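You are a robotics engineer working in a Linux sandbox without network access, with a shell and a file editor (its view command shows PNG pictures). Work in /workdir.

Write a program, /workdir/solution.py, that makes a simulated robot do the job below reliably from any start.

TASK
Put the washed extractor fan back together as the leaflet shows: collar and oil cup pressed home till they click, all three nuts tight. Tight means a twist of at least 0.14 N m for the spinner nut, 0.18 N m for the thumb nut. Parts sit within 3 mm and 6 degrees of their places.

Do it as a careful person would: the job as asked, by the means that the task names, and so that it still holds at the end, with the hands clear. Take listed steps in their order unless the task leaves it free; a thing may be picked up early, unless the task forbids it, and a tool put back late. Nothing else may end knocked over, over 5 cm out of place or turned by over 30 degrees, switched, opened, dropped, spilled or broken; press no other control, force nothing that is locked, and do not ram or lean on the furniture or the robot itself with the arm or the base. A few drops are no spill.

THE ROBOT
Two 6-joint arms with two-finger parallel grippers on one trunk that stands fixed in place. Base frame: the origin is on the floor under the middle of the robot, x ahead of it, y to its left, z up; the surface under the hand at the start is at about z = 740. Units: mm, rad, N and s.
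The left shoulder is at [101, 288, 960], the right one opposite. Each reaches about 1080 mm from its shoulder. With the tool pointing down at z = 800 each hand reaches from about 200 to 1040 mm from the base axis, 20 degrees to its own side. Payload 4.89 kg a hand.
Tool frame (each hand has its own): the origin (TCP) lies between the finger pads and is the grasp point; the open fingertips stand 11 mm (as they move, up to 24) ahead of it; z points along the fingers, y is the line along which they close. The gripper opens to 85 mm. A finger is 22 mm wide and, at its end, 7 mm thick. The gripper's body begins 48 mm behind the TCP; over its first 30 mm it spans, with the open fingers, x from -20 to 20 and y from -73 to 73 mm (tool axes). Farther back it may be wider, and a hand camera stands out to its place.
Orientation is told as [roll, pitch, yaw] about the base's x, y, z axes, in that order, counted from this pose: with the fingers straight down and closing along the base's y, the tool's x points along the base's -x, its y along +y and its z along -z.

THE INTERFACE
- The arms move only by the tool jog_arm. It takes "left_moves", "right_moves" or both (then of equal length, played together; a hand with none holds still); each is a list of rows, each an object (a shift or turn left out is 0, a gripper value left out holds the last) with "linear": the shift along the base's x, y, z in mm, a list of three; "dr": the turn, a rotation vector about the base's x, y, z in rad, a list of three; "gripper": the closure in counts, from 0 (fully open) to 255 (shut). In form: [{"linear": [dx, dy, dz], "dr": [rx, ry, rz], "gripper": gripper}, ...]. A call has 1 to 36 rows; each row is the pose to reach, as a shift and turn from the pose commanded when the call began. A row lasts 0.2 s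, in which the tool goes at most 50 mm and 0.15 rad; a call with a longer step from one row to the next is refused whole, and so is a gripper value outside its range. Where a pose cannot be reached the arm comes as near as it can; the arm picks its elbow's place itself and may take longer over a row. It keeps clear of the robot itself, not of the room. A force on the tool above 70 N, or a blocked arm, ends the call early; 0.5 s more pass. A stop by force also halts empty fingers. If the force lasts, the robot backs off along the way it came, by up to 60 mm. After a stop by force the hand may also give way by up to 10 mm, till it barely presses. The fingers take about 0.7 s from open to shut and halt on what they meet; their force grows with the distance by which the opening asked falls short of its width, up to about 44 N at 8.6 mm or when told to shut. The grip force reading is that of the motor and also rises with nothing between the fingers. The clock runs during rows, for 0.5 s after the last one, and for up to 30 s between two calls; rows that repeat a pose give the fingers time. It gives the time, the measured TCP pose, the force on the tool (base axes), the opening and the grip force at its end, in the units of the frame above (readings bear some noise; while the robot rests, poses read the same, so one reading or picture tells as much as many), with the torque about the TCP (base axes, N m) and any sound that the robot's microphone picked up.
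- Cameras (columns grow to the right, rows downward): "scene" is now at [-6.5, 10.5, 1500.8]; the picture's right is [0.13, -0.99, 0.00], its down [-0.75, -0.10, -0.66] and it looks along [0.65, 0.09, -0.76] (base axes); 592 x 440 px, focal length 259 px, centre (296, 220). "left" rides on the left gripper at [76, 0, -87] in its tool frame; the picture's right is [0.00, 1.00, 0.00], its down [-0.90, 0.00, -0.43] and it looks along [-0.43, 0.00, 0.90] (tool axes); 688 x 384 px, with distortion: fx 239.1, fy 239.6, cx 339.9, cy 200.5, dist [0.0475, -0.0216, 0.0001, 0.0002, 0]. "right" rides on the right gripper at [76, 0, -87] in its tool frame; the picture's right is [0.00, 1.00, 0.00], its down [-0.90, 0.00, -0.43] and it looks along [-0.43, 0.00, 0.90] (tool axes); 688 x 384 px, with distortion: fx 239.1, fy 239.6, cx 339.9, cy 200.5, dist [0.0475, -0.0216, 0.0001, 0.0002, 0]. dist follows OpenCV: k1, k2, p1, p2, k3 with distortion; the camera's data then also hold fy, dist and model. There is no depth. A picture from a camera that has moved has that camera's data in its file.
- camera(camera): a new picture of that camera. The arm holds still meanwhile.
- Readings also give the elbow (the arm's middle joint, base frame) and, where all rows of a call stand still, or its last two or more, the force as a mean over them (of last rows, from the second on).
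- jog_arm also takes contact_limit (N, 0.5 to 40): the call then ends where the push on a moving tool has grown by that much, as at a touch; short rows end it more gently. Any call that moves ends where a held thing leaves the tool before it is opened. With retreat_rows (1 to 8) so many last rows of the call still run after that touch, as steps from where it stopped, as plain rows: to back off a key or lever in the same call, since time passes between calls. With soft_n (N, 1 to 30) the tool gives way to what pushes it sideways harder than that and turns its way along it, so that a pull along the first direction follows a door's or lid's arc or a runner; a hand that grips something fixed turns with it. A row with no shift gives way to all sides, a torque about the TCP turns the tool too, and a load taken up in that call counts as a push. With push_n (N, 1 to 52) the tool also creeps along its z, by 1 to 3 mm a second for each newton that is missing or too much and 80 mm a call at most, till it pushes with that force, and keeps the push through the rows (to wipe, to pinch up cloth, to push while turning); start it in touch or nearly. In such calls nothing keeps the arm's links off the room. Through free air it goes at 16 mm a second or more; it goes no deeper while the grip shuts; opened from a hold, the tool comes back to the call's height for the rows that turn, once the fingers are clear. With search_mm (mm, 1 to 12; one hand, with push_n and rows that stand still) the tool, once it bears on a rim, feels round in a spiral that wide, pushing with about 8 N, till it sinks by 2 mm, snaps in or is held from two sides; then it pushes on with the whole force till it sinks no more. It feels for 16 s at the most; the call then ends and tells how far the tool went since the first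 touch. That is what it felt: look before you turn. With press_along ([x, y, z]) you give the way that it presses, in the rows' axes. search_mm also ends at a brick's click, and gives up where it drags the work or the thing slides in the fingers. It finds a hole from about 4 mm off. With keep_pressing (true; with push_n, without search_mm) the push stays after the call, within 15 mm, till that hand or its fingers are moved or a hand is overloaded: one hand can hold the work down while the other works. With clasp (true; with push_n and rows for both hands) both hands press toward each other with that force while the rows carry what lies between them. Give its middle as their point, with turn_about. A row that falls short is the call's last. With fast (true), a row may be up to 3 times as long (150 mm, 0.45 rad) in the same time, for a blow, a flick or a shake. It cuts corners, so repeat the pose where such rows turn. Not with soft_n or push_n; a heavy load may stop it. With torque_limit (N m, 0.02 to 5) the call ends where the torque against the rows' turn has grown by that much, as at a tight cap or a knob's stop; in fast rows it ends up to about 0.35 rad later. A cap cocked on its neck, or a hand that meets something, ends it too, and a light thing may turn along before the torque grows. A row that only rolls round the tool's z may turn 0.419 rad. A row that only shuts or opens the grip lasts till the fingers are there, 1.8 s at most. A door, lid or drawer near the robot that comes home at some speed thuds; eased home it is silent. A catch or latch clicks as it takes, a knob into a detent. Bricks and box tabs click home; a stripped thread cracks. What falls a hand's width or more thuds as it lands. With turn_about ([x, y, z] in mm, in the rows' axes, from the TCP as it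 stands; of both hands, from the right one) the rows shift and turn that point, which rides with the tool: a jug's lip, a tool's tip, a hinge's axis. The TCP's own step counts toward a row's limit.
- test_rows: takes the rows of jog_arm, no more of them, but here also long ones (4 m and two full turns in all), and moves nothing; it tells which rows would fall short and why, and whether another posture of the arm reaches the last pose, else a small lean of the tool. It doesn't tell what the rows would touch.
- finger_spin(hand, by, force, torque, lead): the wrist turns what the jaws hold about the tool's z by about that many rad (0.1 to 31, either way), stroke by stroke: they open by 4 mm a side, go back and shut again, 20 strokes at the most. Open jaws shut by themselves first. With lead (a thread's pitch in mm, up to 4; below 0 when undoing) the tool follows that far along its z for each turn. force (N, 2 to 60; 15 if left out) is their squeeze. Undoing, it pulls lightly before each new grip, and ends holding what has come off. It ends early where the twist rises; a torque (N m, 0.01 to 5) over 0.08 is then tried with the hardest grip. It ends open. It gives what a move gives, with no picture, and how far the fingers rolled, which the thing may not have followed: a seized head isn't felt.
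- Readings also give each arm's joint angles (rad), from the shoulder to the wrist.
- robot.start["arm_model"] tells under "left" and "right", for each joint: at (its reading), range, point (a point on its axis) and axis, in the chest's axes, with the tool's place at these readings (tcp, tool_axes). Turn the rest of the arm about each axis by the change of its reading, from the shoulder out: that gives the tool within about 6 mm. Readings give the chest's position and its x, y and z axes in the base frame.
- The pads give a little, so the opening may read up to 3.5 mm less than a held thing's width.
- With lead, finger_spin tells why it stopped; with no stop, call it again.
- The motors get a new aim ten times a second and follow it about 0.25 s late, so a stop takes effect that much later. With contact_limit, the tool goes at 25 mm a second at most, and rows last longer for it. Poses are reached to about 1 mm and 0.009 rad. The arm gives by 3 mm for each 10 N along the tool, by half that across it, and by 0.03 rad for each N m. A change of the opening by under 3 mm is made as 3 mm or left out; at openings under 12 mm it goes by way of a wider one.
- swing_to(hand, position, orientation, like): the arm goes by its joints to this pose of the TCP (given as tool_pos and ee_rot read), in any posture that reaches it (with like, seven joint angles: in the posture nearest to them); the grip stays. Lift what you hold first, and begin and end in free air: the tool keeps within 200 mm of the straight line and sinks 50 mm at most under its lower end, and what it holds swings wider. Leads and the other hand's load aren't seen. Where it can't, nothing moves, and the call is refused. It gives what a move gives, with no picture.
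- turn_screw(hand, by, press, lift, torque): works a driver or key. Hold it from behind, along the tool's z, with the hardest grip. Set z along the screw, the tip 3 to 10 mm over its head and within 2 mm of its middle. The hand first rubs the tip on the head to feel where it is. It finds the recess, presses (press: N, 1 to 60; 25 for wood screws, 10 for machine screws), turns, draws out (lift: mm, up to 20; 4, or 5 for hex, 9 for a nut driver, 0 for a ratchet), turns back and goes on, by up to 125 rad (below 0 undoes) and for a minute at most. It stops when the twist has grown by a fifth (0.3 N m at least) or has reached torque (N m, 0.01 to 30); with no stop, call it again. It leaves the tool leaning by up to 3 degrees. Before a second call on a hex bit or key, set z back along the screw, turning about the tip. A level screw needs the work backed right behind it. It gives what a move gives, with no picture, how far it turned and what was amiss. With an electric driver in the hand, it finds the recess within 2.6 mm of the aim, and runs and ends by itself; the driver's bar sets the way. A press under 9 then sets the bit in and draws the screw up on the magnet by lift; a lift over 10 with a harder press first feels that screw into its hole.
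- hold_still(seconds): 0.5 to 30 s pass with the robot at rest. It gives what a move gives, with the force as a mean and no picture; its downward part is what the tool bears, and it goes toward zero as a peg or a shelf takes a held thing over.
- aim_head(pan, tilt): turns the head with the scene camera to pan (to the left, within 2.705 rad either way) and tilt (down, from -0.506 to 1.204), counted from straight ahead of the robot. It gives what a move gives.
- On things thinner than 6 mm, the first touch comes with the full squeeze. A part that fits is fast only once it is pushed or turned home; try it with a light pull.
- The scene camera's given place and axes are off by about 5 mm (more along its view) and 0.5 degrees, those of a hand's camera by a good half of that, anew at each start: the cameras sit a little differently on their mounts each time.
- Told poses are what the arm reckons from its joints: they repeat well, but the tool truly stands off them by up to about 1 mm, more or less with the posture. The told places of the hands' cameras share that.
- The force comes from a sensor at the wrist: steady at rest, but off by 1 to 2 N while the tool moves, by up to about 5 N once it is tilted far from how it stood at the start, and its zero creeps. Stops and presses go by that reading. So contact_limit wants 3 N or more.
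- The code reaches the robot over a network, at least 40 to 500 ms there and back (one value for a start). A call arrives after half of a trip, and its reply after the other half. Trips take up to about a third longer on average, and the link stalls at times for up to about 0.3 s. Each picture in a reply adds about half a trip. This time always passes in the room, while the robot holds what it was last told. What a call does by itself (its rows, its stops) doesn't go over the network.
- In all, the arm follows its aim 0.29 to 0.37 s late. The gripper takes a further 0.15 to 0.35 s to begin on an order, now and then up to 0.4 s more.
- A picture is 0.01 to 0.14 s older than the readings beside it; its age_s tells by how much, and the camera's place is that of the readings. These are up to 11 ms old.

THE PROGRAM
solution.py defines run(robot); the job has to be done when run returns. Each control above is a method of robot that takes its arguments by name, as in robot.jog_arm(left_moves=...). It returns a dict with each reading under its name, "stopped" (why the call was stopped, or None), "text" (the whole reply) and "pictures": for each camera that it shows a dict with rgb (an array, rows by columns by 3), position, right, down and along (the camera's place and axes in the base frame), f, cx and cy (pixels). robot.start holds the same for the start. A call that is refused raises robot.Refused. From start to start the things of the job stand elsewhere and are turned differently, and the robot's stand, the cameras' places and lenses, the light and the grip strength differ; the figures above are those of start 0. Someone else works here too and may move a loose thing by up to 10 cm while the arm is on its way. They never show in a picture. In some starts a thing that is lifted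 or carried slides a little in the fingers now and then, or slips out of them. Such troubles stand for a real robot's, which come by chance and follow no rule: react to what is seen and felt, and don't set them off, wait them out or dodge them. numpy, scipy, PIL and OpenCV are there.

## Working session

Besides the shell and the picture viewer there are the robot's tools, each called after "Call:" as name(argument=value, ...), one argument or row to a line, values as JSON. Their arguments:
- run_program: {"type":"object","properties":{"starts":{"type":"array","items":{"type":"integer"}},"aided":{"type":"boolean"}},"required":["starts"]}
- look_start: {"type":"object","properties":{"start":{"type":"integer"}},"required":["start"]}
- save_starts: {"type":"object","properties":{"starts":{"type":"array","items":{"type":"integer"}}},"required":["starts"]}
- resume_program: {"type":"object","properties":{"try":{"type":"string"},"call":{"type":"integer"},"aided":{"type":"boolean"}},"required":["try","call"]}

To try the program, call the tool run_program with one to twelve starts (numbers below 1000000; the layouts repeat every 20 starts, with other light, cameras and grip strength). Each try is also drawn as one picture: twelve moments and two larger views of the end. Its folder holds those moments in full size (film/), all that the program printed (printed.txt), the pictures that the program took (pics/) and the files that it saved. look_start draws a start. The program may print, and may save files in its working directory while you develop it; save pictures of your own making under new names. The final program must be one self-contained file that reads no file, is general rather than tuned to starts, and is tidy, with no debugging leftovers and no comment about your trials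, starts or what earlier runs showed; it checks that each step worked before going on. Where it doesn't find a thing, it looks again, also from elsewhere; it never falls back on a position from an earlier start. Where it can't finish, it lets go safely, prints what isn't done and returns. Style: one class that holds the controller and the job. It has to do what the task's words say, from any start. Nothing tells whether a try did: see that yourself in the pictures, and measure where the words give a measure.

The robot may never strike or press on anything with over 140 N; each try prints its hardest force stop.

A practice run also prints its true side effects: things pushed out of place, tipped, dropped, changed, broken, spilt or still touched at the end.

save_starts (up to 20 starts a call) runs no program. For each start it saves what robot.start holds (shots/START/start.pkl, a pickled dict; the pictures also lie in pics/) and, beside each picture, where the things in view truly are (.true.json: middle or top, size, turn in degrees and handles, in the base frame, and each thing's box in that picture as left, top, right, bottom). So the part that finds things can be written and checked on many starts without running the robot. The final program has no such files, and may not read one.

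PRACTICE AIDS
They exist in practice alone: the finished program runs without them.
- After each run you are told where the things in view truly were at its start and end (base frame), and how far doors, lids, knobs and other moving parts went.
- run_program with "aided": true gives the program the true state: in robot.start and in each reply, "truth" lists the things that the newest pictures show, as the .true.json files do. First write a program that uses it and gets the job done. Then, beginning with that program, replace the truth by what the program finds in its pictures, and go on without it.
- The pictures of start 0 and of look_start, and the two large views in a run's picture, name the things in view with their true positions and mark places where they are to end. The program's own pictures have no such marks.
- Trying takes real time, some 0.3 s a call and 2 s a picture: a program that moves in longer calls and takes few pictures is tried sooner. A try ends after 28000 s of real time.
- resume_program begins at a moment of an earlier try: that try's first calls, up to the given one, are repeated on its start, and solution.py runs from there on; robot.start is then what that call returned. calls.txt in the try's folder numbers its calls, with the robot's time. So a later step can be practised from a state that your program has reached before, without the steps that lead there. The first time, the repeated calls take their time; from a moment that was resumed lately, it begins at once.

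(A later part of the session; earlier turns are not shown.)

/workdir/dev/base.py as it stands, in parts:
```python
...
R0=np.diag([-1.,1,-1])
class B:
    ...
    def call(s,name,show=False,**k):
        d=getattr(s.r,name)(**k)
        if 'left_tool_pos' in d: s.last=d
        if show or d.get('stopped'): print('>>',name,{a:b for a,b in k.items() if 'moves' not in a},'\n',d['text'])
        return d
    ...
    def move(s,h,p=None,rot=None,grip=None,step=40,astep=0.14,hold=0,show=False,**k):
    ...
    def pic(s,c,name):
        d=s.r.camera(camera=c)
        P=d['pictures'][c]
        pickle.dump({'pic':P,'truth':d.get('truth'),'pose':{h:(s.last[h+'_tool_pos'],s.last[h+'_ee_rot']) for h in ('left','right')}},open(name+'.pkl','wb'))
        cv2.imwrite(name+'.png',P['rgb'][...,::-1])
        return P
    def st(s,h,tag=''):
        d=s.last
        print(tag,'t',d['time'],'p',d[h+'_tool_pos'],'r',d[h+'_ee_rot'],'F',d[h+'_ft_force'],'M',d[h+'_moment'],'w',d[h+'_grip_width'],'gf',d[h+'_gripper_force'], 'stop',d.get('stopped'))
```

View /tmp/m1.png

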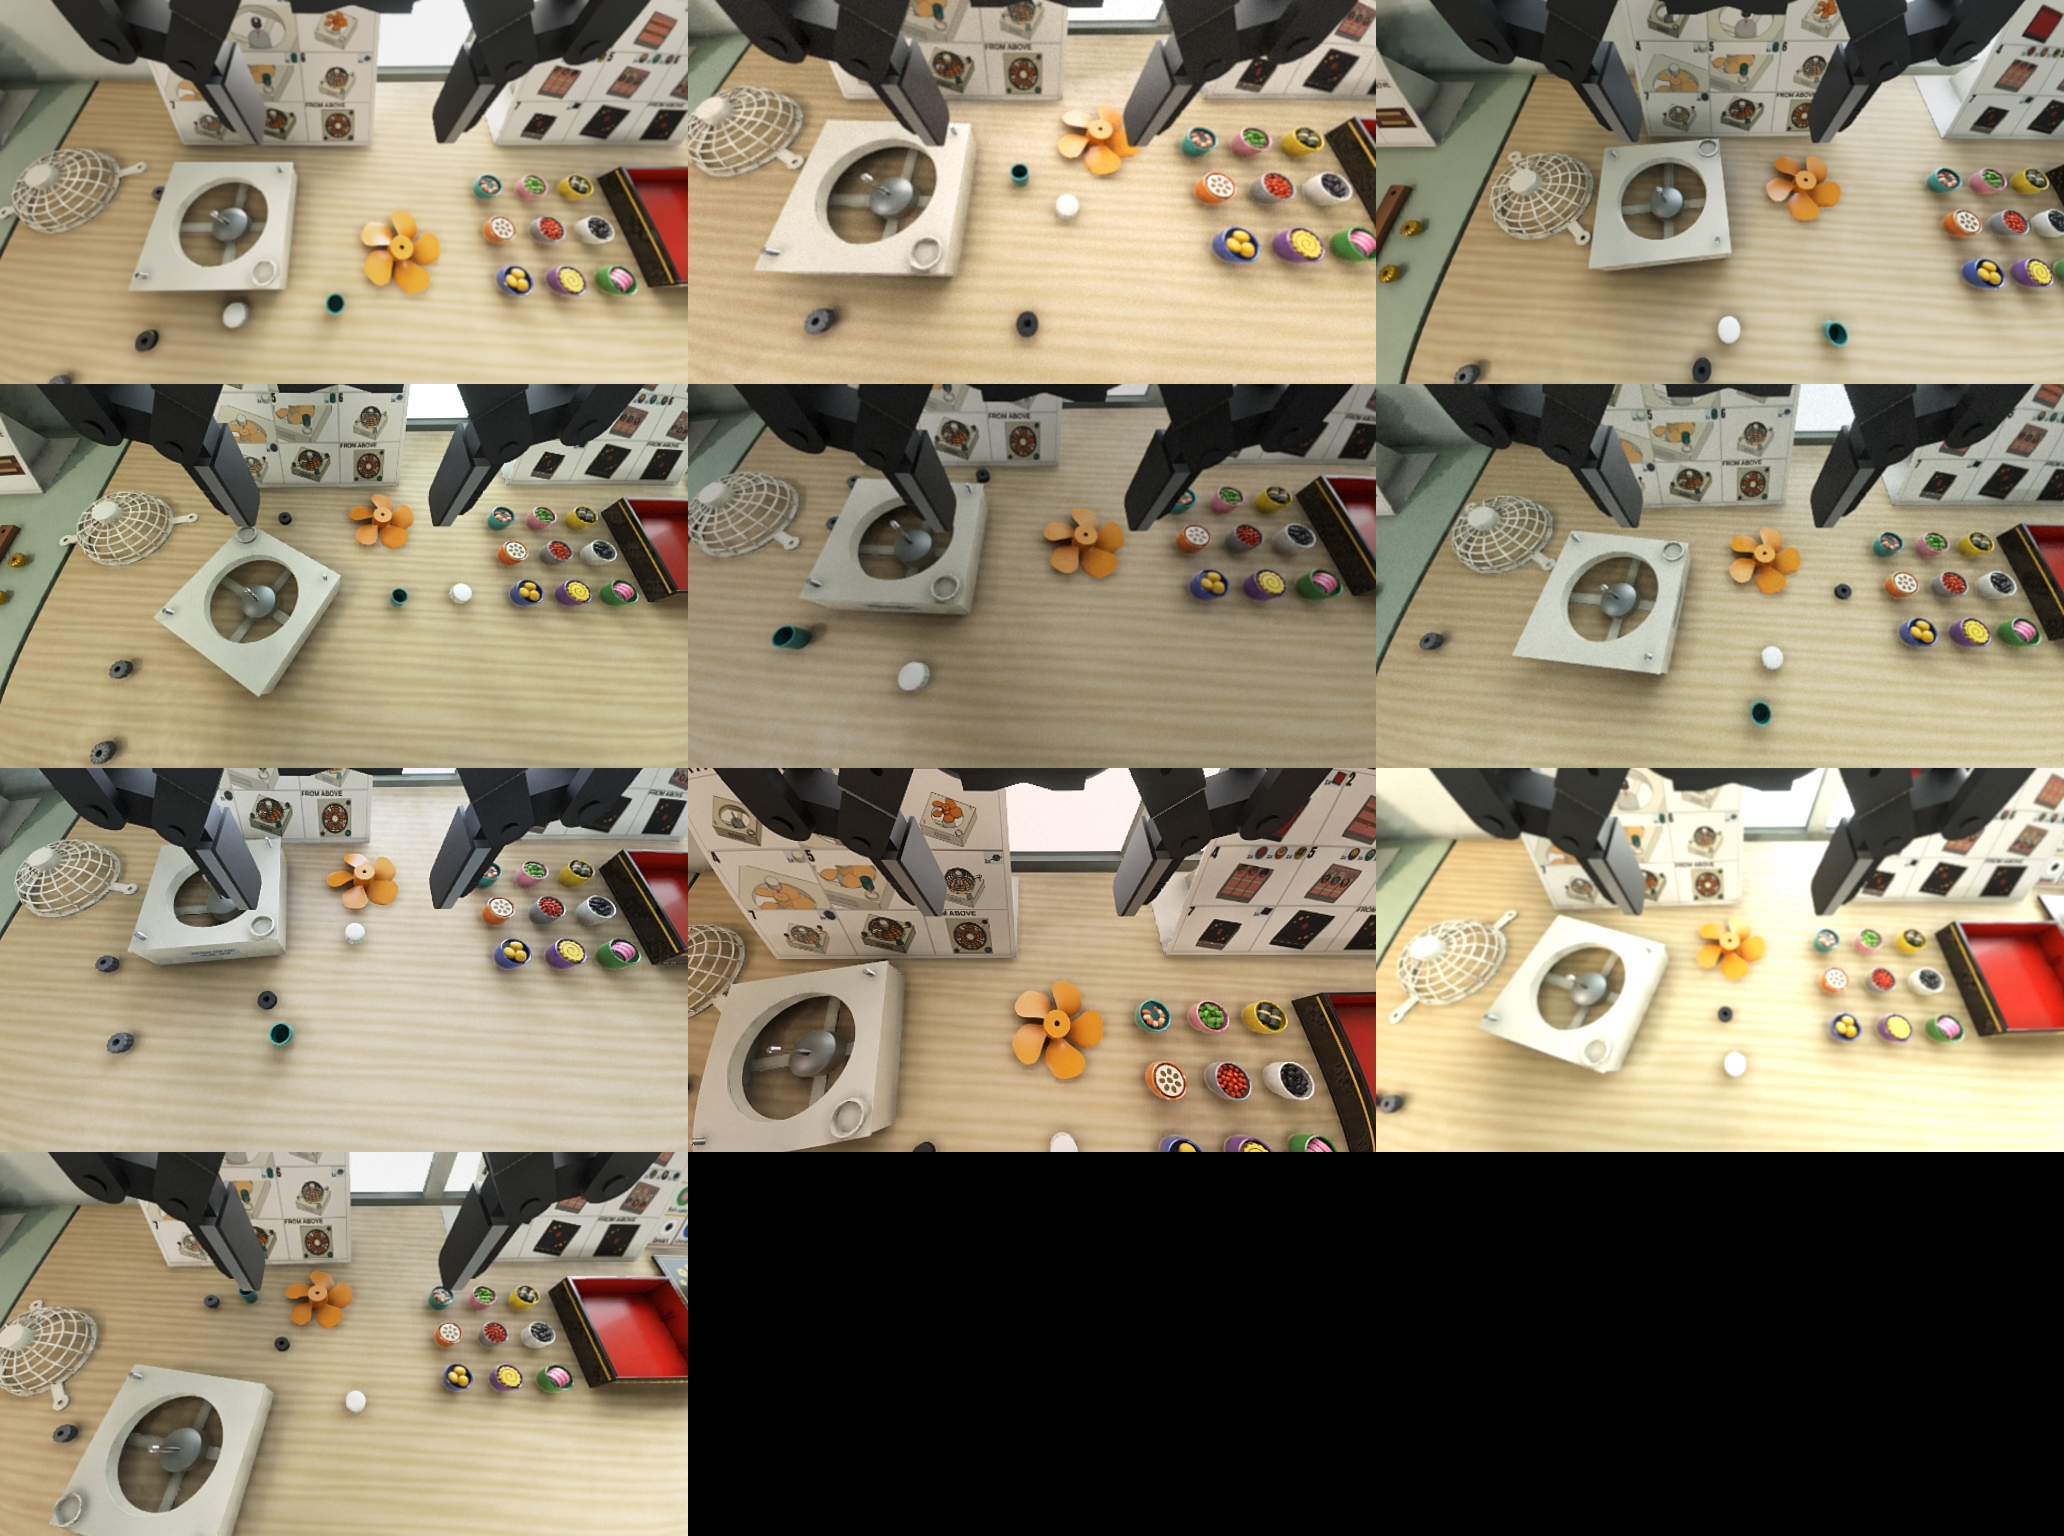

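```bash
cd /workdir; cat > dev/vis.py <<'EOF'
import numpy as np, cv2, pickle
def load(f): return pickle.load(open(f,'rb'))
def project(P,X):
    X=np.asarray(X,float); d=X-np.array(P['position'])
    z=d@np.array(P['along']); x=d@np.array(P['right'])/z; y=d@np.array(P['down'])/z
    if 'dist' in P:
        k1,k2,p1,p2,k3=P['dist']; r2=x*x+y*y; g=1+k1*r2+k2*r2*r2+k3*r2**3
        x,y=x*g+2*p1*x*y+p2*(r2+2*x*x), y*g+p1*(r2+2*y*y)+2*p2*x*y
    return np.stack([P['f']*x+P['cx'],P.get('fy',P['f'])*y+P['cy']],-1)
def ortho(P,c,z,half,res,yaw=0):
    n=int(2*half/res); a=(np.arange(n)-n/2+.5)*res
    u,v=np.meshgrid(a,-a); cs,sn=np.cos(yaw),np.sin(yaw)
    X=np.stack([c[0]+cs*u-sn*v,c[1]+sn*u+cs*v,np.full_like(u,z)],-1)
    m=(project(P,X)-0.5).astype(np.float32)
    return cv2.remap(P['rgb'],m[...,0],m[...,1],cv2.INTER_CUBIC)
def grid(im,half,res,step=10):
    im=im.copy(); n=im.shape[0]
    for k in range(-int(half//step),int(half//step)+1):
        q=int(round(n/2+k*step/res))
        for l in range(-int(half//step),int(half//step)+1):
            r=int(round(n/2+l*step/res))
            cv2.circle(im,(q,r),2 if (k%5==0 and l%5==0) else 1,(255,0,0) if (k%5 or l%5) else (0,0,255),-1)
    return im
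def save(f,im): cv2.imwrite(f,im[...,::-1])
EOF
python3 - <<'EOF'
import pickle,numpy as np
from scipy.spatial.transform import Rotation as Rot
for s in range(20):
    d=pickle.load(open(f'/workdir/shots/{s}/start.pkl','rb'))
    o=[]
    for h in ('left','right'):
        P=d['pictures'][h]; R=Rot.from_euler('xyz',d[h+'_ee_rot']).as_matrix()@np.diag([-1.,1,-1])
        o.append((np.round(R.T@(np.array(P['position'])-d[h+'_tool_pos']),1),np.round(R.T@P['along'],3),np.round(R.T@P['right'],3)))
    print(s,*o[0],'|',*o[1])
print({k:v for k,v in P.items() if k!='rgb'})
EOF
cat > dev/e2.py <<'EOF'
def run(robot):
    b=B(robot)
    h='right'
    c=np.array([647,122.]); a=np.radians(-97); ex=np.array([np.cos(a),np.sin(a)]); ey=np.array([-ex[1],ex[0]])
    def view(tag,tgt,yaw,pitch,dist):
        r=Rot.from_euler('z',yaw)*Rot.from_euler('y',pitch); M=r.as_matrix()@R0
        cam=np.array(tgt)-dist*(M@np.array([-.43,0,.9])); p=cam-M@np.array([76,0,-87.])
        b.move(h,p,r); b.st(h,tag); b.pic(h,tag)
    b.move('left',[500,550,1100])
    b.move(h,[600,100,1050])
    for i,(yaw,pitch,dist) in enumerate([(0,0,300),(0,.43,280),(1.2,0,260),(2.2,0,260),(0.8,-.3,260),(0,-.3,260),(-1.0,-.3,260),(-1.4,0,260),(0,0,260)]):
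        view(f'f{i}',[*c,810],yaw,pitch,dist)
    b.move(h,[*c,900],[0,0,0],grip=255)
    def touch(tag,xy,z0,dz):
        b.move(h,[*b.cmd[h][0][:2],880]); b.move(h,[*xy,880]); b.move(h,[*xy,z0])
        b.move(h,[*xy,z0-dz],step=2,contact_limit=3); b.st(h,tag)
        b.call('hold_still',seconds=0.6); b.st(h,tag)
    touch('table',[480,0],785,35)
    touch('shaft',c,865,30)
    touch('motor',c+ex*0+np.array([0,18]),850,70)
    touch('top',c+ex*95,850,50)
    b.move(h,[*b.cmd[h][0][:2],1000],grip=0);b.move(h,[550,-300,1050])
    h='left'
    c=np.array([757,420.])
    for i,(yaw,pitch,dist) in enumerate([(0,0,300),(0,.43,280),(-1.0,0,260),(-1.0,-.3,260),(0,-.3,260),(1.0,-.3,260),(1.4,0,260),(0,0,260)]):
        view(f'g{i}',[*c,770],yaw,pitch,dist)
EOF
cat dev/base.py dev/e2.py > solution.py
```

```text
0 [ 76.3   0.4 -86.9] [-0.43   0.001  0.903] [ 0.001  1.    -0.001] | [ 76.6   0.9 -87. ] [-0.43   0.001  0.903] [ 0.001  1.    -0.001]
1 [ 76.9   0.  -87.1] [-0.43  -0.001  0.903] [-0.     1.     0.001] | [ 77.5   0.2 -87. ] [-0.431 -0.     0.902] [0. 1. 0.]
2 [ 76.1  -0.3 -87.1] [-0.431 -0.     0.902] [0.    1.    0.001] | [ 75.4  -0.9 -87.1] [-0.431  0.001  0.902] [-0.     1.    -0.001]
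3 [ 76.    0.2 -86.9] [-0.43   0.001  0.903] [-0.001  1.    -0.001] | [ 75.3   0.5 -86.8] [-0.43   0.001  0.903] [-0.     1.    -0.001]
4 [ 76.4  -0.  -86.8] [-0.43  -0.001  0.903] [-0.     1.     0.001] | [ 76.9  -1.2 -86.9] [-0.431 -0.001  0.902] [-0.     1.     0.001]
5 [ 76.2   0.5 -87. ] [-0.431  0.001  0.902] [0.002 1.    0.   ] | [ 75.6   0.2 -87.1] [-0.431  0.002  0.902] [ 0.004  1.    -0.   ]
6 [ 76.1  -0.4 -86.8] [-0.431 -0.001  0.902] [0.    1.    0.002] | [ 75.6  -1.6 -87.1] [-0.431 -0.001  0.902] [0.001 1.    0.002]
7 [ 76.4  -0.2 -87. ] [-0.43   0.001  0.903] [ 0.001  1.    -0.001] | [ 75.7  -0.7 -86.5] [-0.431  0.001  0.902] [ 0.     1.    -0.001]
8 [ 76.2  -0.3 -86.8] [-0.431 -0.002  0.903] [0.    1.    0.003] | [ 77.   -1.  -87.2] [-0.431 -0.002  0.902] [-0.     1.     0.002]
9 [ 76.    0.2 -87.4] [-0.43   0.002  0.903] [ 0.002  1.    -0.001] | [ 75.    1.1 -87. ] [-0.431  0.001  0.902] [ 0.001  1.    -0.001]
10 [ 76.    0.3 -86.7] [-0.431  0.     0.902] [ 0.  1. -0.] | [ 75.5   0.5 -86.8] [-0.431  0.     0.902] [0. 1. 0.]
11 [ 76.2  -0.4 -87.1] [-0.429 -0.     0.903] [0.001 1.    0.001] | [ 76.5  -0.8 -87. ] [-0.429  0.     0.903] [0.002 1.    0.001]
12 [ 76.3   0.2 -87.1] [-0.43  -0.001  0.903] [-0.     1.     0.001] | [ 76.5   1.  -87.1] [-0.43   0.001  0.903] [ 0.     1.    -0.001]
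13 [ 76.    0.1 -86.8] [-0.429 -0.001  0.903] [0.    1.    0.001] | [ 75.6   0.3 -86.8] [-0.429 -0.002  0.903] [-0.001  1.     0.001]
14 [ 76.5   0.5 -87.2] [-0.429  0.001  0.903] [ 0.     1.    -0.001] | [ 77.    1.3 -87. ] [-0.431  0.     0.902] [ 0.  1. -0.]
15 [ 76.3  -0.1 -87. ] [-0.431 -0.     0.902] [-0.001  1.     0.   ] | [ 75.4  -0.9 -86.9] [-0.43  -0.001  0.903] [0.001 1.    0.001]
16 [ 76.1  -0.4 -87. ] [-0.43  -0.002  0.903] [-0.001  1.     0.001] | [ 76.2  -1.1 -86.8] [-0.43  -0.     0.903] [-0.001  1.     0.   ]
17 [ 76.8   0.3 -87. ] [-0.429 -0.001  0.903] [-0.001  1.     0.001] | [ 77.    0.6 -86.7] [-0.43  -0.001  0.903] [0.002 1.    0.001]
18 [ 76.    0.3 -86.9] [-0.43  -0.002  0.903] [-0.002  1.     0.001] | [ 75.7   1.3 -86.9] [-0.43   0.001  0.903] [ 0.001  1.    -0.001]
19 [ 76.4  -0.1 -87.2] [-0.429 -0.001  0.903] [-0.001  1.     0.001] | [ 76.7  -1.  -86.9] [-0.429 -0.001  0.903] [-0.002  1.    -0.   ]
{'position': array([ 443. , -399.9, 1187.8]), 'right': array([ 1.0e-04,  1.0e+00, -1.9e-03]), 'down': array([9.031e-01, 6.000e-04, 4.295e-01]), 'along': array([ 0.4295, -0.0018, -0.9031]), 'f': 239.1, 'cx': 339.9, 'cy': 200.5, 'fy': 239.6, 'dist': array([ 0.0475, -0.0216,  0.0001,  0.0002,  0.    ]), 'model': 'radial', 'age_s': 0.046}
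```

Call:
run_program(
  starts=[0],
  aided=true,
)

```text
start 0: the program ran to its end; ended at 84 s after 59 calls; force stops 0; side effects: none; picture: runs/003_start0/film.png
truly, at the start (base frame, mm): fan frame middle [647.0, 122.0, 785.0], turned -97.0 degrees; fan propeller middle [674.0, -232.0, 756.0], turned -38.0 degrees; fan guard middle [757.0, 420.0, 774.0], turned 107.0 degrees; shaft collar middle [673.0, -85.0, 746.0], turned 141.0 degrees; spinner nut middle [546.0, -89.0, 753.0], turned 32.0 degrees; oil cup middle [434.0, 109.0, 755.0], turned 35.0 degrees; thumb nut middle [480.0, 244.0, 750.0], turned 180.0 degrees; thumb nut middle [409.0, 314.0, 750.0], turned 56.0 degrees; brass nut middle [507.0, 610.0, 749.0], turned -90.0 degrees; brass nut middle [587.0, 610.0, 749.0], turned -90.0 degrees; leaflet middle [893.0, 54.0, 873.0], turned -89.0 degrees; cross bar middle [547.0, 680.0, 748.0], turned 0.0 degrees
truly, at the end (base frame, mm): fan frame middle [647.0, 122.0, 785.0], turned -97.0 degrees; fan propeller middle [674.0, -232.0, 756.0], turned -38.0 degrees; fan guard middle [757.0, 420.0, 774.0], turned 107.0 degrees; shaft collar middle [673.0, -85.0, 746.0], turned 141.0 degrees; spinner nut middle [546.0, -89.0, 753.0], turned 32.0 degrees; oil cup middle [434.0, 109.0, 755.0], turned 35.0 degrees; thumb nut middle [480.0, 244.0, 750.0], turned 180.0 degrees; thumb nut middle [409.0, 314.0, 750.0], turned 56.0 degrees; brass nut middle [587.0, 610.0, 749.0], turned -90.0 degrees; chestnut dish middle [512.0, -390.0, 758.0], turned -50.0 degrees; lotus root dish middle [597.0, -390.0, 758.0], turned -170.0 degrees; prawn dish middle [682.0, -390.0, 758.0], turned 70.0 degrees; omelette dish middle [512.0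, -475.0, 758.0], turned 110.0 degrees; roe dish middle [597.0, -475.0, 758.0], turned -130.0 degrees; cross bar middle [547.0, 680.0, 748.0], turned 0.0 degrees; pea dish middle [682.0, -475.0, 758.0], turned -10.0 degrees
s line, as far along as the tool got
motor t 51.4 p [647.3, 139.9, 815.1] r [0.0, -0.077, 0.0] F [0.2, 0.6, 0.7] M [-0.06, 0.05, -0.01] w 0.0 gf 26.6 stop None
>> jog_arm {'contact_limit': 3} 
 time: 58.5
left_tool_pos: [500.2, 550.0, 1100.0]
left_ee_rot: [0.0, 0.0, 0.0]
left_ft_force: [1.2, -0.1, -0.2]
left_moment: [0.0, 0.15, 0.0]
left_grip_width: 85.1
left_gripper_force: 0.2
left_joint angles: [-0.583, -0.12, 0.0, 1.792, 1.672, 1.571, -0.583]
left_elbow: [20.8, 385.9, 1382.0]
right_tool_pos: [635.8, 27.7, 825.2]
right_ee_rot: [0.0, -0.077, 0.0]
right_ft_force: [0.5, 0.3, 0.3]
right_moment: [-0.03, 0.04, 0.01]
right_grip_width: 0.0
right_gripper_force: 33.6
right_joint angles: [0.489, 0.716, 0.0, 1.456, 2.238, 1.606, 0.487]
right_elbow: [303.0, -283.1, 1281.2]
right joints allow a turn about the tool's z of: [2.443, -3.491]
chest position: [-0.2, -0.0, 960.1]
chest axes: [[1.0, 0.0, 0.0], [0.0, 1.0, 0.0], [0.0, 0.0, 1.0]]
head pan, tilt: [0.131, 0.857]
stopped in row 15 (right hand): the force on the tool changed by as much as was asked; the commanded pose now lies on the row's line, as far along as the tool got
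top t 58.5 p [635.8, 27.7, 825.2] r [0.0, -0.077, 0.0] F [0.5, 0.3, 0.3] M [-0.03, 0.04, 0.01] w 0.0 gf 33.6 stop stopped in row 15 (right hand): the force on the tool changed by as much as was asked; the commanded pose now lies on the row's line, as far along as the tool got
top t 59.7 p [635.9, 27.7, 825.2] r [0.0, -0.077, 0.0] F [0.2, -0.2, 0.3] M [0.01, 0.05, 0.01] w 0.0 gf 33.8 stop None
g0 t 67.2 p [704.2, 420.7, 953.8] r [0.0, 0.0, 0.0] F [0.8, -0.2, -0.5] M [0.03, 0.07, 0.01] w 85.1 gf 0.1 stop None
g1 t 69.9 p [785.3, 419.8, 938.0] r [0.002, 0.429, 0.002] F [0.6, 1.3, -0.3] M [-0.17, 0.09, 0.1] w 85.1 gf 0.0 stop None
g2 t 72.4 p [737.6, 450.3, 916.6] r [-0.003, 0.0, -1.002] F [1.4, -0.1, 0.1] M [0.02, 0.18, -0.01] w 85.1 gf 0.1 stop None
g3 t 74.0 p [714.5, 485.8, 900.6] r [0.005, -0.298, -1.002] F [0.4, -0.6, 0.7] M [0.07, 0.05, 0.0] w 85.1 gf 0.0 stop None
g4 t 76.5 p [679.0, 420.0, 899.6] r [0.0, -0.304, 0.002] F [0.7, -0.8, 0.1] M [0.1, 0.09, 0.03] w 85.1 gf 0.1 stop None
g5 t 79.0 p [715.0, 354.6, 899.4] r [0.0, -0.3, 1.005] F [1.5, -0.3, 0.1] M [0.03, 0.18, 0.05] w 85.1 gf 0.1 stop None
g6 t 80.7 p [750.8, 385.0, 916.9] r [-0.002, 0.002, 1.403] F [0.6, 0.2, -0.3] M [-0.06, 0.06, 0.0] w 85.1 gf 0.1 stop None
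g7 t 83.7 p [721.5, 420.0, 916.9] r [-0.002, -0.002, -0.004] F [1.2, -0.4, 0.4] M [0.05, 0.15, 0.01] w 85.1 gf 0.1 stop None
```

```bash
cd /workdir/runs/003_start0; grep -E "^(f[0-9]|table|shaft|motor|top) " printed.txt; grep -E "^(stopped|time)" printed.txt; python3 -c "
import cv2,numpy as np
ims=[cv2.imread(f'f{i}.png')[::-1,::-1] for i in range(9)]
cv2.imwrite('/tmp/b.png',np.vstack([np.hstack(ims[i*3:i*3+3]) for i in range(3)]))
"; sed -n 1,45p printed.txt
```

```text
f0 t 4.4 p [593.6, 121.8, 992.8] r [-0.001, 0.0, 0.0] F [-0.6, -0.3, 0.4] M [0.07, -0.08, -0.02] w 85.1 gf 0.0 stop None
f1 t 6.3 p [661.4, 122.2, 980.5] r [0.004, 0.354, 0.002] F [-0.3, -0.2, -0.5] M [0.03, -0.02, -0.03] w 85.1 gf 0.1 stop None
f2 t 9.3 p [619.3, 88.3, 958.7] r [0.001, -0.075, 1.202] F [0.5, 0.1, -0.3] M [0.0, 0.08, 0.01] w 85.1 gf 0.1 stop None
f3 t 11.8 p [653.7, 92.7, 959.1] r [0.0, -0.075, 2.202] F [0.3, -0.2, 0.0] M [0.02, 0.05, 0.0] w 85.1 gf 0.1 stop None
f4 t 14.9 p [577.9, 66.3, 942.5] r [0.002, -0.376, 0.796] F [0.5, 0.0, 0.1] M [-0.03, 0.07, 0.04] w 85.1 gf 0.0 stop None
f5 t 17.1 p [554.1, 122.0, 942.6] r [0.002, -0.374, -0.005] F [0.9, -0.7, -0.6] M [0.11, 0.1, 0.06] w 85.1 gf 0.0 stop None
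f6 t 19.6 p [590.2, 186.4, 942.2] r [0.002, -0.372, -1.0] F [0.8, -0.1, -0.6] M [0.01, 0.11, -0.07] w 85.1 gf 0.1 stop None
f7 t 21.5 p [626.3, 156.9, 959.4] r [0.003, -0.073, -1.401] F [0.0, 0.0, 0.2] M [0.0, 0.01, -0.03] w 85.1 gf 0.0 stop None
f8 t 24.5 p [597.0, 121.3, 959.4] r [0.003, -0.077, 0.003] F [0.3, 0.1, -0.3] M [0.01, 0.05, 0.0] w 85.1 gf 0.1 stop None
table t 33.9 p [465.7, -0.3, 765.1] r [0.0, -0.075, 0.0] F [0.2, -0.4, 0.7] M [0.08, 0.09, 0.02] w 0.0 gf 26.3 stop stopped in row 14 (right hand): the force on the tool changed by as much as was asked; the commanded pose now lies on the row's line, as far along as the tool got
table t 35.1 p [465.7, -0.3, 765.1] r [0.0, -0.077, 0.0] F [0.3, -0.2, 0.3] M [0.04, 0.07, 0.01] w 0.0 gf 26.1 stop None
shaft t 41.6 p [646.5, 122.0, 854.0] r [0.0, -0.075, 0.0] F [-0.1, -0.3, 1.2] M [0.05, 0.01, 0.03] w 0.0 gf 26.3 stop stopped in row 8 (right hand): the force on the tool changed by as much as was asked; the commanded pose now lies on the row's line, as far along as the tool got
shaft t 42.8 p [646.6, 122.0, 854.0] r [0.0, -0.077, 0.0] F [0.0, -0.1, 0.5] M [0.03, 0.01, 0.02] w 0.0 gf 26.2 stop None
motor t 50.2 p [647.2, 140.0, 815.0] r [0.0, -0.077, 0.0] F [-0.2, 0.4, 1.6] M [-0.01, 0.04, -0.01] w 0.0 gf 26.4 stop stopped in row 20 (right hand): the force on the tool changed by as much as was asked; the commanded pose now lies on the row's line, as far along as the tool got
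motor t 51.4 p [647.3, 139.9, 815.1] r [0.0, -0.077, 0.0] F [0.2, 0.6, 0.7] M [-0.06, 0.05, -0.01] w 0.0 gf 26.6 stop None
top t 58.5 p [635.8, 27.7, 825.2] r [0.0, -0.077, 0.0] F [0.5, 0.3, 0.3] M [-0.03, 0.04, 0.01] w 0.0 gf 33.6 stop stopped in row 15 (right hand): the force on the tool changed by as much as was asked; the commanded pose now lies on the row's line, as far along as the tool got
top t 59.7 p [635.9, 27.7, 825.2] r [0.0, -0.077, 0.0] F [0.2, -0.2, 0.3] M [0.01, 0.05, 0.01] w 0.0 gf 33.8 stop None
stopped in row 14 (right hand): the force on the tool changed by as much as was asked; the commanded pose now lies on the row's line, as far along as the tool got
stopped in row 8 (right hand): the force on the tool changed by as much as was asked; the commanded pose now lies on the row's line, as far along as the tool got
stopped in row 20 (right hand): the force on the tool changed by as much as was asked; the commanded pose now lies on the row's line, as far along as the tool got
stopped in row 15 (right hand): the force on the tool changed by as much as was asked; the commanded pose now lies on the row's line, as far along as the tool got
f0 t 4.4 p [593.6, 121.8, 992.8] r [-0.001, 0.0, 0.0] F [-0.6, -0.3, 0.4] M [0.07, -0.08, -0.02] w 85.1 gf 0.0 stop None
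f1 t 6.3 p [661.4, 122.2, 980.5] r [0.004, 0.354, 0.002] F [-0.3, -0.2, -0.5] M [0.03, -0.02, -0.03] w 85.1 gf 0.1 stop None
f2 t 9.3 p [619.3, 88.3, 958.7] r [0.001, -0.075, 1.202] F [0.5, 0.1, -0.3] M [0.0, 0.08, 0.01] w 85.1 gf 0.1 stop None
f3 t 11.8 p [653.7, 92.7, 959.1] r [0.0, -0.075, 2.202] F [0.3, -0.2, 0.0] M [0.02, 0.05, 0.0] w 85.1 gf 0.1 stop None
f4 t 14.9 p [577.9, 66.3, 942.5] r [0.002, -0.376, 0.796] F [0.5, 0.0, 0.1] M [-0.03, 0.07, 0.04] w 85.1 gf 0.0 stop None
f5 t 17.1 p [554.1, 122.0, 942.6] r [0.002, -0.374, -0.005] F [0.9, -0.7, -0.6] M [0.11, 0.1, 0.06] w 85.1 gf 0.0 stop None
f6 t 19.6 p [590.2, 186.4, 942.2] r [0.002, -0.372, -1.0] F [0.8, -0.1, -0.6] M [0.01, 0.11, -0.07] w 85.1 gf 0.1 stop None
f7 t 21.5 p [626.3, 156.9, 959.4] r [0.003, -0.073, -1.401] F [0.0, 0.0, 0.2] M [0.0, 0.01, -0.03] w 85.1 gf 0.0 stop None
f8 t 24.5 p [597.0, 121.3, 959.4] r [0.003, -0.077, 0.003] F [0.3, 0.1, -0.3] M [0.01, 0.05, 0.0] w 85.1 gf 0.1 stop None
>> jog_arm {'contact_limit': 3} 
 time: 33.9
left_tool_pos: [500.2, 550.0, 1100.1]
left_ee_rot: [0.0, 0.0, 0.0]
left_ft_force: [0.2, 0.4, 0.2]
left_moment: [-0.07, 0.02, 0.02]
left_grip_width: 85.1
left_gripper_force: 0.0
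left_joint angles: [-0.583, -0.12, 0.0, 1.792, 1.672, 1.571, -0.583]
left_elbow: [20.8, 385.9, 1382.0]
right_tool_pos: [465.7, -0.3, 765.1]
right_ee_rot: [0.0, -0.075, 0.0]
right_ft_force: [0.2, -0.4, 0.7]
right_moment: [0.08, 0.09, 0.02]
right_grip_width: 0.0
right_gripper_force: 26.3
right_joint angles: [0.588, 0.565, 0.0, 1.957, 2.583, 1.613, 0.586]
right_elbow: [245.0, -288.1, 1319.1]
right joints allow a turn about the tool's z of: [2.443, -3.491]
chest position: [-0.2, -0.0, 960.1]
chest axes: [[1.0, 0.0, 0.0], [0.0, 1.0, 0.0], [0.0, 0.0, 1.0]]
head pan, tilt: [0.131, 0.857]
stopped in row 14 (right hand): the force on the tool changed by as much as was asked; the commanded pose now lies on the row's line, as far along as the tool got
table t 33.9 p [465.7, -0.3, 765.1] r [0.0, -0.075, 0.0] F [0.2, -0.4, 0.7] M [0.08, 0.09, 0.02] w 0.0 gf 26.3 stop stopped in row 14 (right hand): the force on the tool changed by as much as was asked; the commanded pose now lies on the row's line, as far along as the tool got
table t 35.1 p [465.7, -0.3, 765.1] r [0.0, -0.077, 0.0] F [0.3, -0.2, 0.3] M [0.04, 0.07, 0.01] w 0.0 gf 26.1 stop None
>> jog_arm {'contact_limit': 3} 
 time: 41.6
left_tool_pos: [500.2, 550.0, 1100.1]
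left_ee_rot: [0.0, 0.0, 0.0]
left_ft_force: [0.7, 0.1, 0.4]
left_moment: [-0.02, 0.09, 0.01]
left_grip_width: 85.1
left_gripper_force: 0.0
left_joint angles: [-0.583, -0.12, 0.0, 1.792, 1.672, 1.571, -0.583]
left_elbow: [20.8, 385.9, 1382.0]
right_tool_pos: [646.5, 122.0, 854.0]
```

View /tmp/b.png

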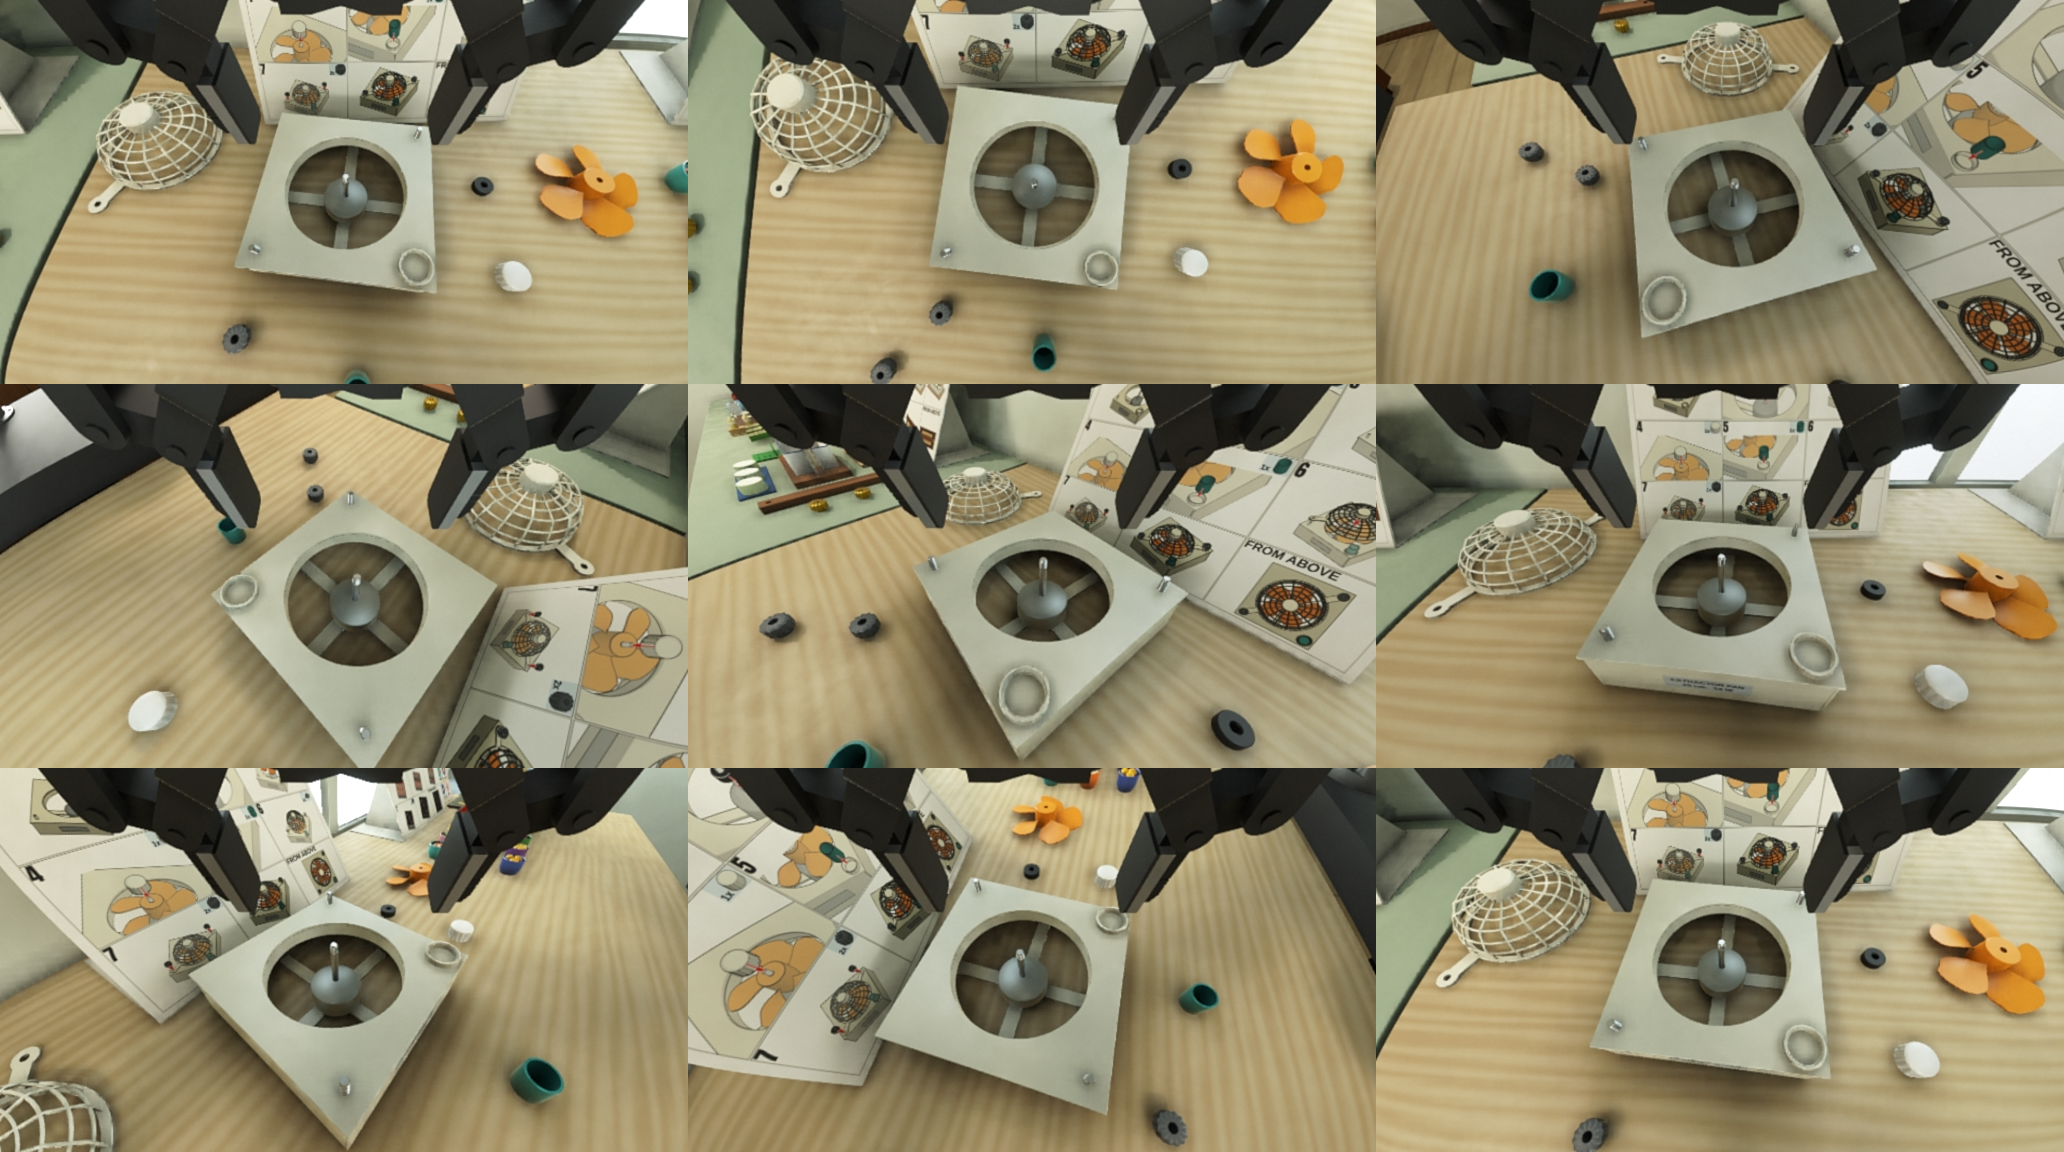

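```bash
cd /workdir/dev; python3 - <<'EOF'
from vis import *
from scipy.spatial.transform import Rotation as Rot
import glob
for f in sorted(glob.glob('../runs/003_start0/*.pkl'))+sorted(glob.glob('../runs/002_start0/[cfpst]*.pkl')):
    d=load(f);P=d['pic'];h='left' if f.split('/')[-1][0]=='g' else 'right'
    p,r=d['pose'][h]; R=Rot.from_euler('xyz',r).as_matrix()@np.diag([-1.,1,-1])
    print(f[-10:],p,r,np.round(R.T@(np.array(P['position'])-p),1),np.round(R.T@P['along'],4),np.round(R.T@P['right'],4))
ims=[]
for i in (0,1,3,4,6,7):
    P=load(f'../runs/003_start0/f{i}.pkl')['pic']
    ims.append(grid(ortho(P,(647,122),800,130,0.4,np.radians(-97)),130,0.4))
save('/tmp/a.png',np.vstack([np.hstack(ims[:3]),np.hstack(ims[3:])]))
EOF
```

```text
rt0/f0.pkl [593.6, 121.8, 992.8] [-0.001, 0.0, 0.0] [ 76.4   1.  -86.8] [-0.4315  0.0016  0.9021] [ 0.001   1.     -0.0013]
rt0/f1.pkl [661.4, 122.2, 980.5] [0.004, 0.354, 0.002] [ 77.3   0.8 -87.7] [-4.298e-01 -1.000e-04  9.029e-01] [1.4e-03 1.0e+00 7.0e-04]
rt0/f2.pkl [619.3, 88.3, 958.7] [0.001, -0.075, 1.202] [ 75.6   0.5 -87.3] [-0.4305 -0.      0.9026] [3.e-04 1.e+00 2.e-04]
rt0/f3.pkl [653.7, 92.7, 959.1] [0.0, -0.075, 2.202] [ 75.5  -0.6 -86.9] [-4.301e-01  5.000e-04  9.028e-01] [-4.e-04  1.e+00 -8.e-04]
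rt0/f4.pkl [577.9, 66.3, 942.5] [0.002, -0.376, 0.796] [ 75.5  -0.2 -86.3] [-0.4295  0.003   0.903 ] [ 0.0031  1.     -0.0019]
rt0/f5.pkl [554.1, 122.0, 942.6] [0.002, -0.374, -0.005] [ 76.1   1.  -86.8] [-4.289e-01  7.000e-04  9.033e-01] [0.0018 1.     0.    ]
rt0/f6.pkl [590.2, 186.4, 942.2] [0.002, -0.372, -1.0] [ 77.2   0.7 -87.2] [-4.294e-01  1.000e-04  9.031e-01] [6.e-04 1.e+00 3.e-04]
rt0/f7.pkl [626.3, 156.9, 959.4] [0.003, -0.073, -1.401] [ 77.5  -0.3 -87. ] [-4.310e-01  9.000e-04  9.024e-01] [ 3.e-04  1.e+00 -9.e-04]
rt0/f8.pkl [597.0, 121.3, 959.4] [0.003, -0.077, 0.003] [ 76.8   1.  -87.2] [-4.295e-01  7.000e-04  9.031e-01] [-8.0e-04  1.0e+00 -1.2e-03]
rt0/g0.pkl [704.2, 420.7, 953.8] [0.0, 0.0, 0.0] [ 76.7   0.  -86.9] [-4.302e-01  8.000e-04  9.027e-01] [ 1.e-03  1.e+00 -4.e-04]
rt0/g1.pkl [785.3, 419.8, 938.0] [0.002, 0.429, 0.002] [ 76.7   0.2 -86.9] [-0.4304  0.0014  0.9027] [ 4.0e-04  1.0e+00 -1.3e-03]
rt0/g2.pkl [737.6, 450.3, 916.6] [-0.003, 0.0, -1.002] [ 76.7  -0.  -86.9] [-0.4304  0.0015  0.9027] [ 0.0012  1.     -0.0011]
rt0/g3.pkl [714.5, 485.8, 900.6] [0.005, -0.298, -1.002] [ 76.8   0.5 -86.8] [-4.293e-01 -4.000e-04  9.032e-01] [7.e-04 1.e+00 8.e-04]
rt0/g4.pkl [679.0, 420.0, 899.6] [0.0, -0.304, 0.002] [ 76.4   0.4 -87.3] [-0.4287 -0.001   0.9035] [-1.8e-03  1.0e+00  3.0e-04]
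rt0/g5.pkl [715.0, 354.6, 899.4] [0.0, -0.3, 1.005] [ 76.    0.3 -86.5] [-0.4311  0.0019  0.9023] [ 0.0012  1.     -0.0015]
rt0/g6.pkl [750.8, 385.0, 916.9] [-0.002, 0.002, 1.403] [ 75.6   0.  -86.7] [-0.4302  0.001   0.9026] [-1.0e-04  1.0e+00 -1.1e-03]
rt0/g7.pkl [721.5, 420.0, 916.9] [-0.002, -0.002, -0.004] [ 76.7  -0.1 -87.2] [-0.4303  0.0015  0.9027] [ 2.6e-03  1.0e+00 -5.0e-04]
collar.pkl [672.9, -85.3, 790.3] [0.0, 0.002, 0.0] [ 76.3   0.9 -86.4] [-4.298e-01  9.000e-04  9.028e-01] [ 1.e-04  1.e+00 -1.e-03]
t0/cup.pkl [433.7, 109.2, 809.5] [0.0, 0.004, 0.0] [ 76.    0.8 -86.5] [-4.316e-01  5.000e-04  9.021e-01] [ 0.e+00  1.e+00 -5.e-04]
/frame.pkl [646.5, 122.2, 929.6] [0.0, 0.002, 0.0] [ 76.6   0.7 -87. ] [-0.4304  0.0011  0.9026] [ 1.0e-04  1.0e+00 -1.2e-03]
frame2.pkl [646.7, 122.5, 870.3] [0.0, 0.002, 0.0] [ 76.2   0.8 -86.5] [-4.298e-01  8.000e-04  9.029e-01] [ 1.e-04  1.e+00 -8.e-04]
0/prop.pkl [673.5, -231.7, 900.0] [0.0, 0.002, 0.0] [ 76.5   0.6 -86.6] [-4.296e-01  8.000e-04  9.030e-01] [ 0.e+00  1.e+00 -9.e-04]
/prop2.pkl [673.7, -231.7, 809.8] [0.0, 0.004, 0.0] [ 76.5   0.9 -86.7] [-4.312e-01  5.000e-04  9.022e-01] [-1.e-04  1.e+00 -6.e-04]
0/spin.pkl [545.7, -89.0, 799.6] [0.0, 0.002, 0.0] [ 76.5   1.1 -86.7] [-4.299e-01  8.000e-04  9.029e-01] [ 2.e-04  1.e+00 -8.e-04]
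/thumb.pkl [480.5, 244.3, 799.8] [0.0, 0.002, 0.0] [ 76.7   1.  -86.8] [-4.300e-01  9.000e-04  9.028e-01] [ 2.e-04  1.e+00 -9.e-04]
```

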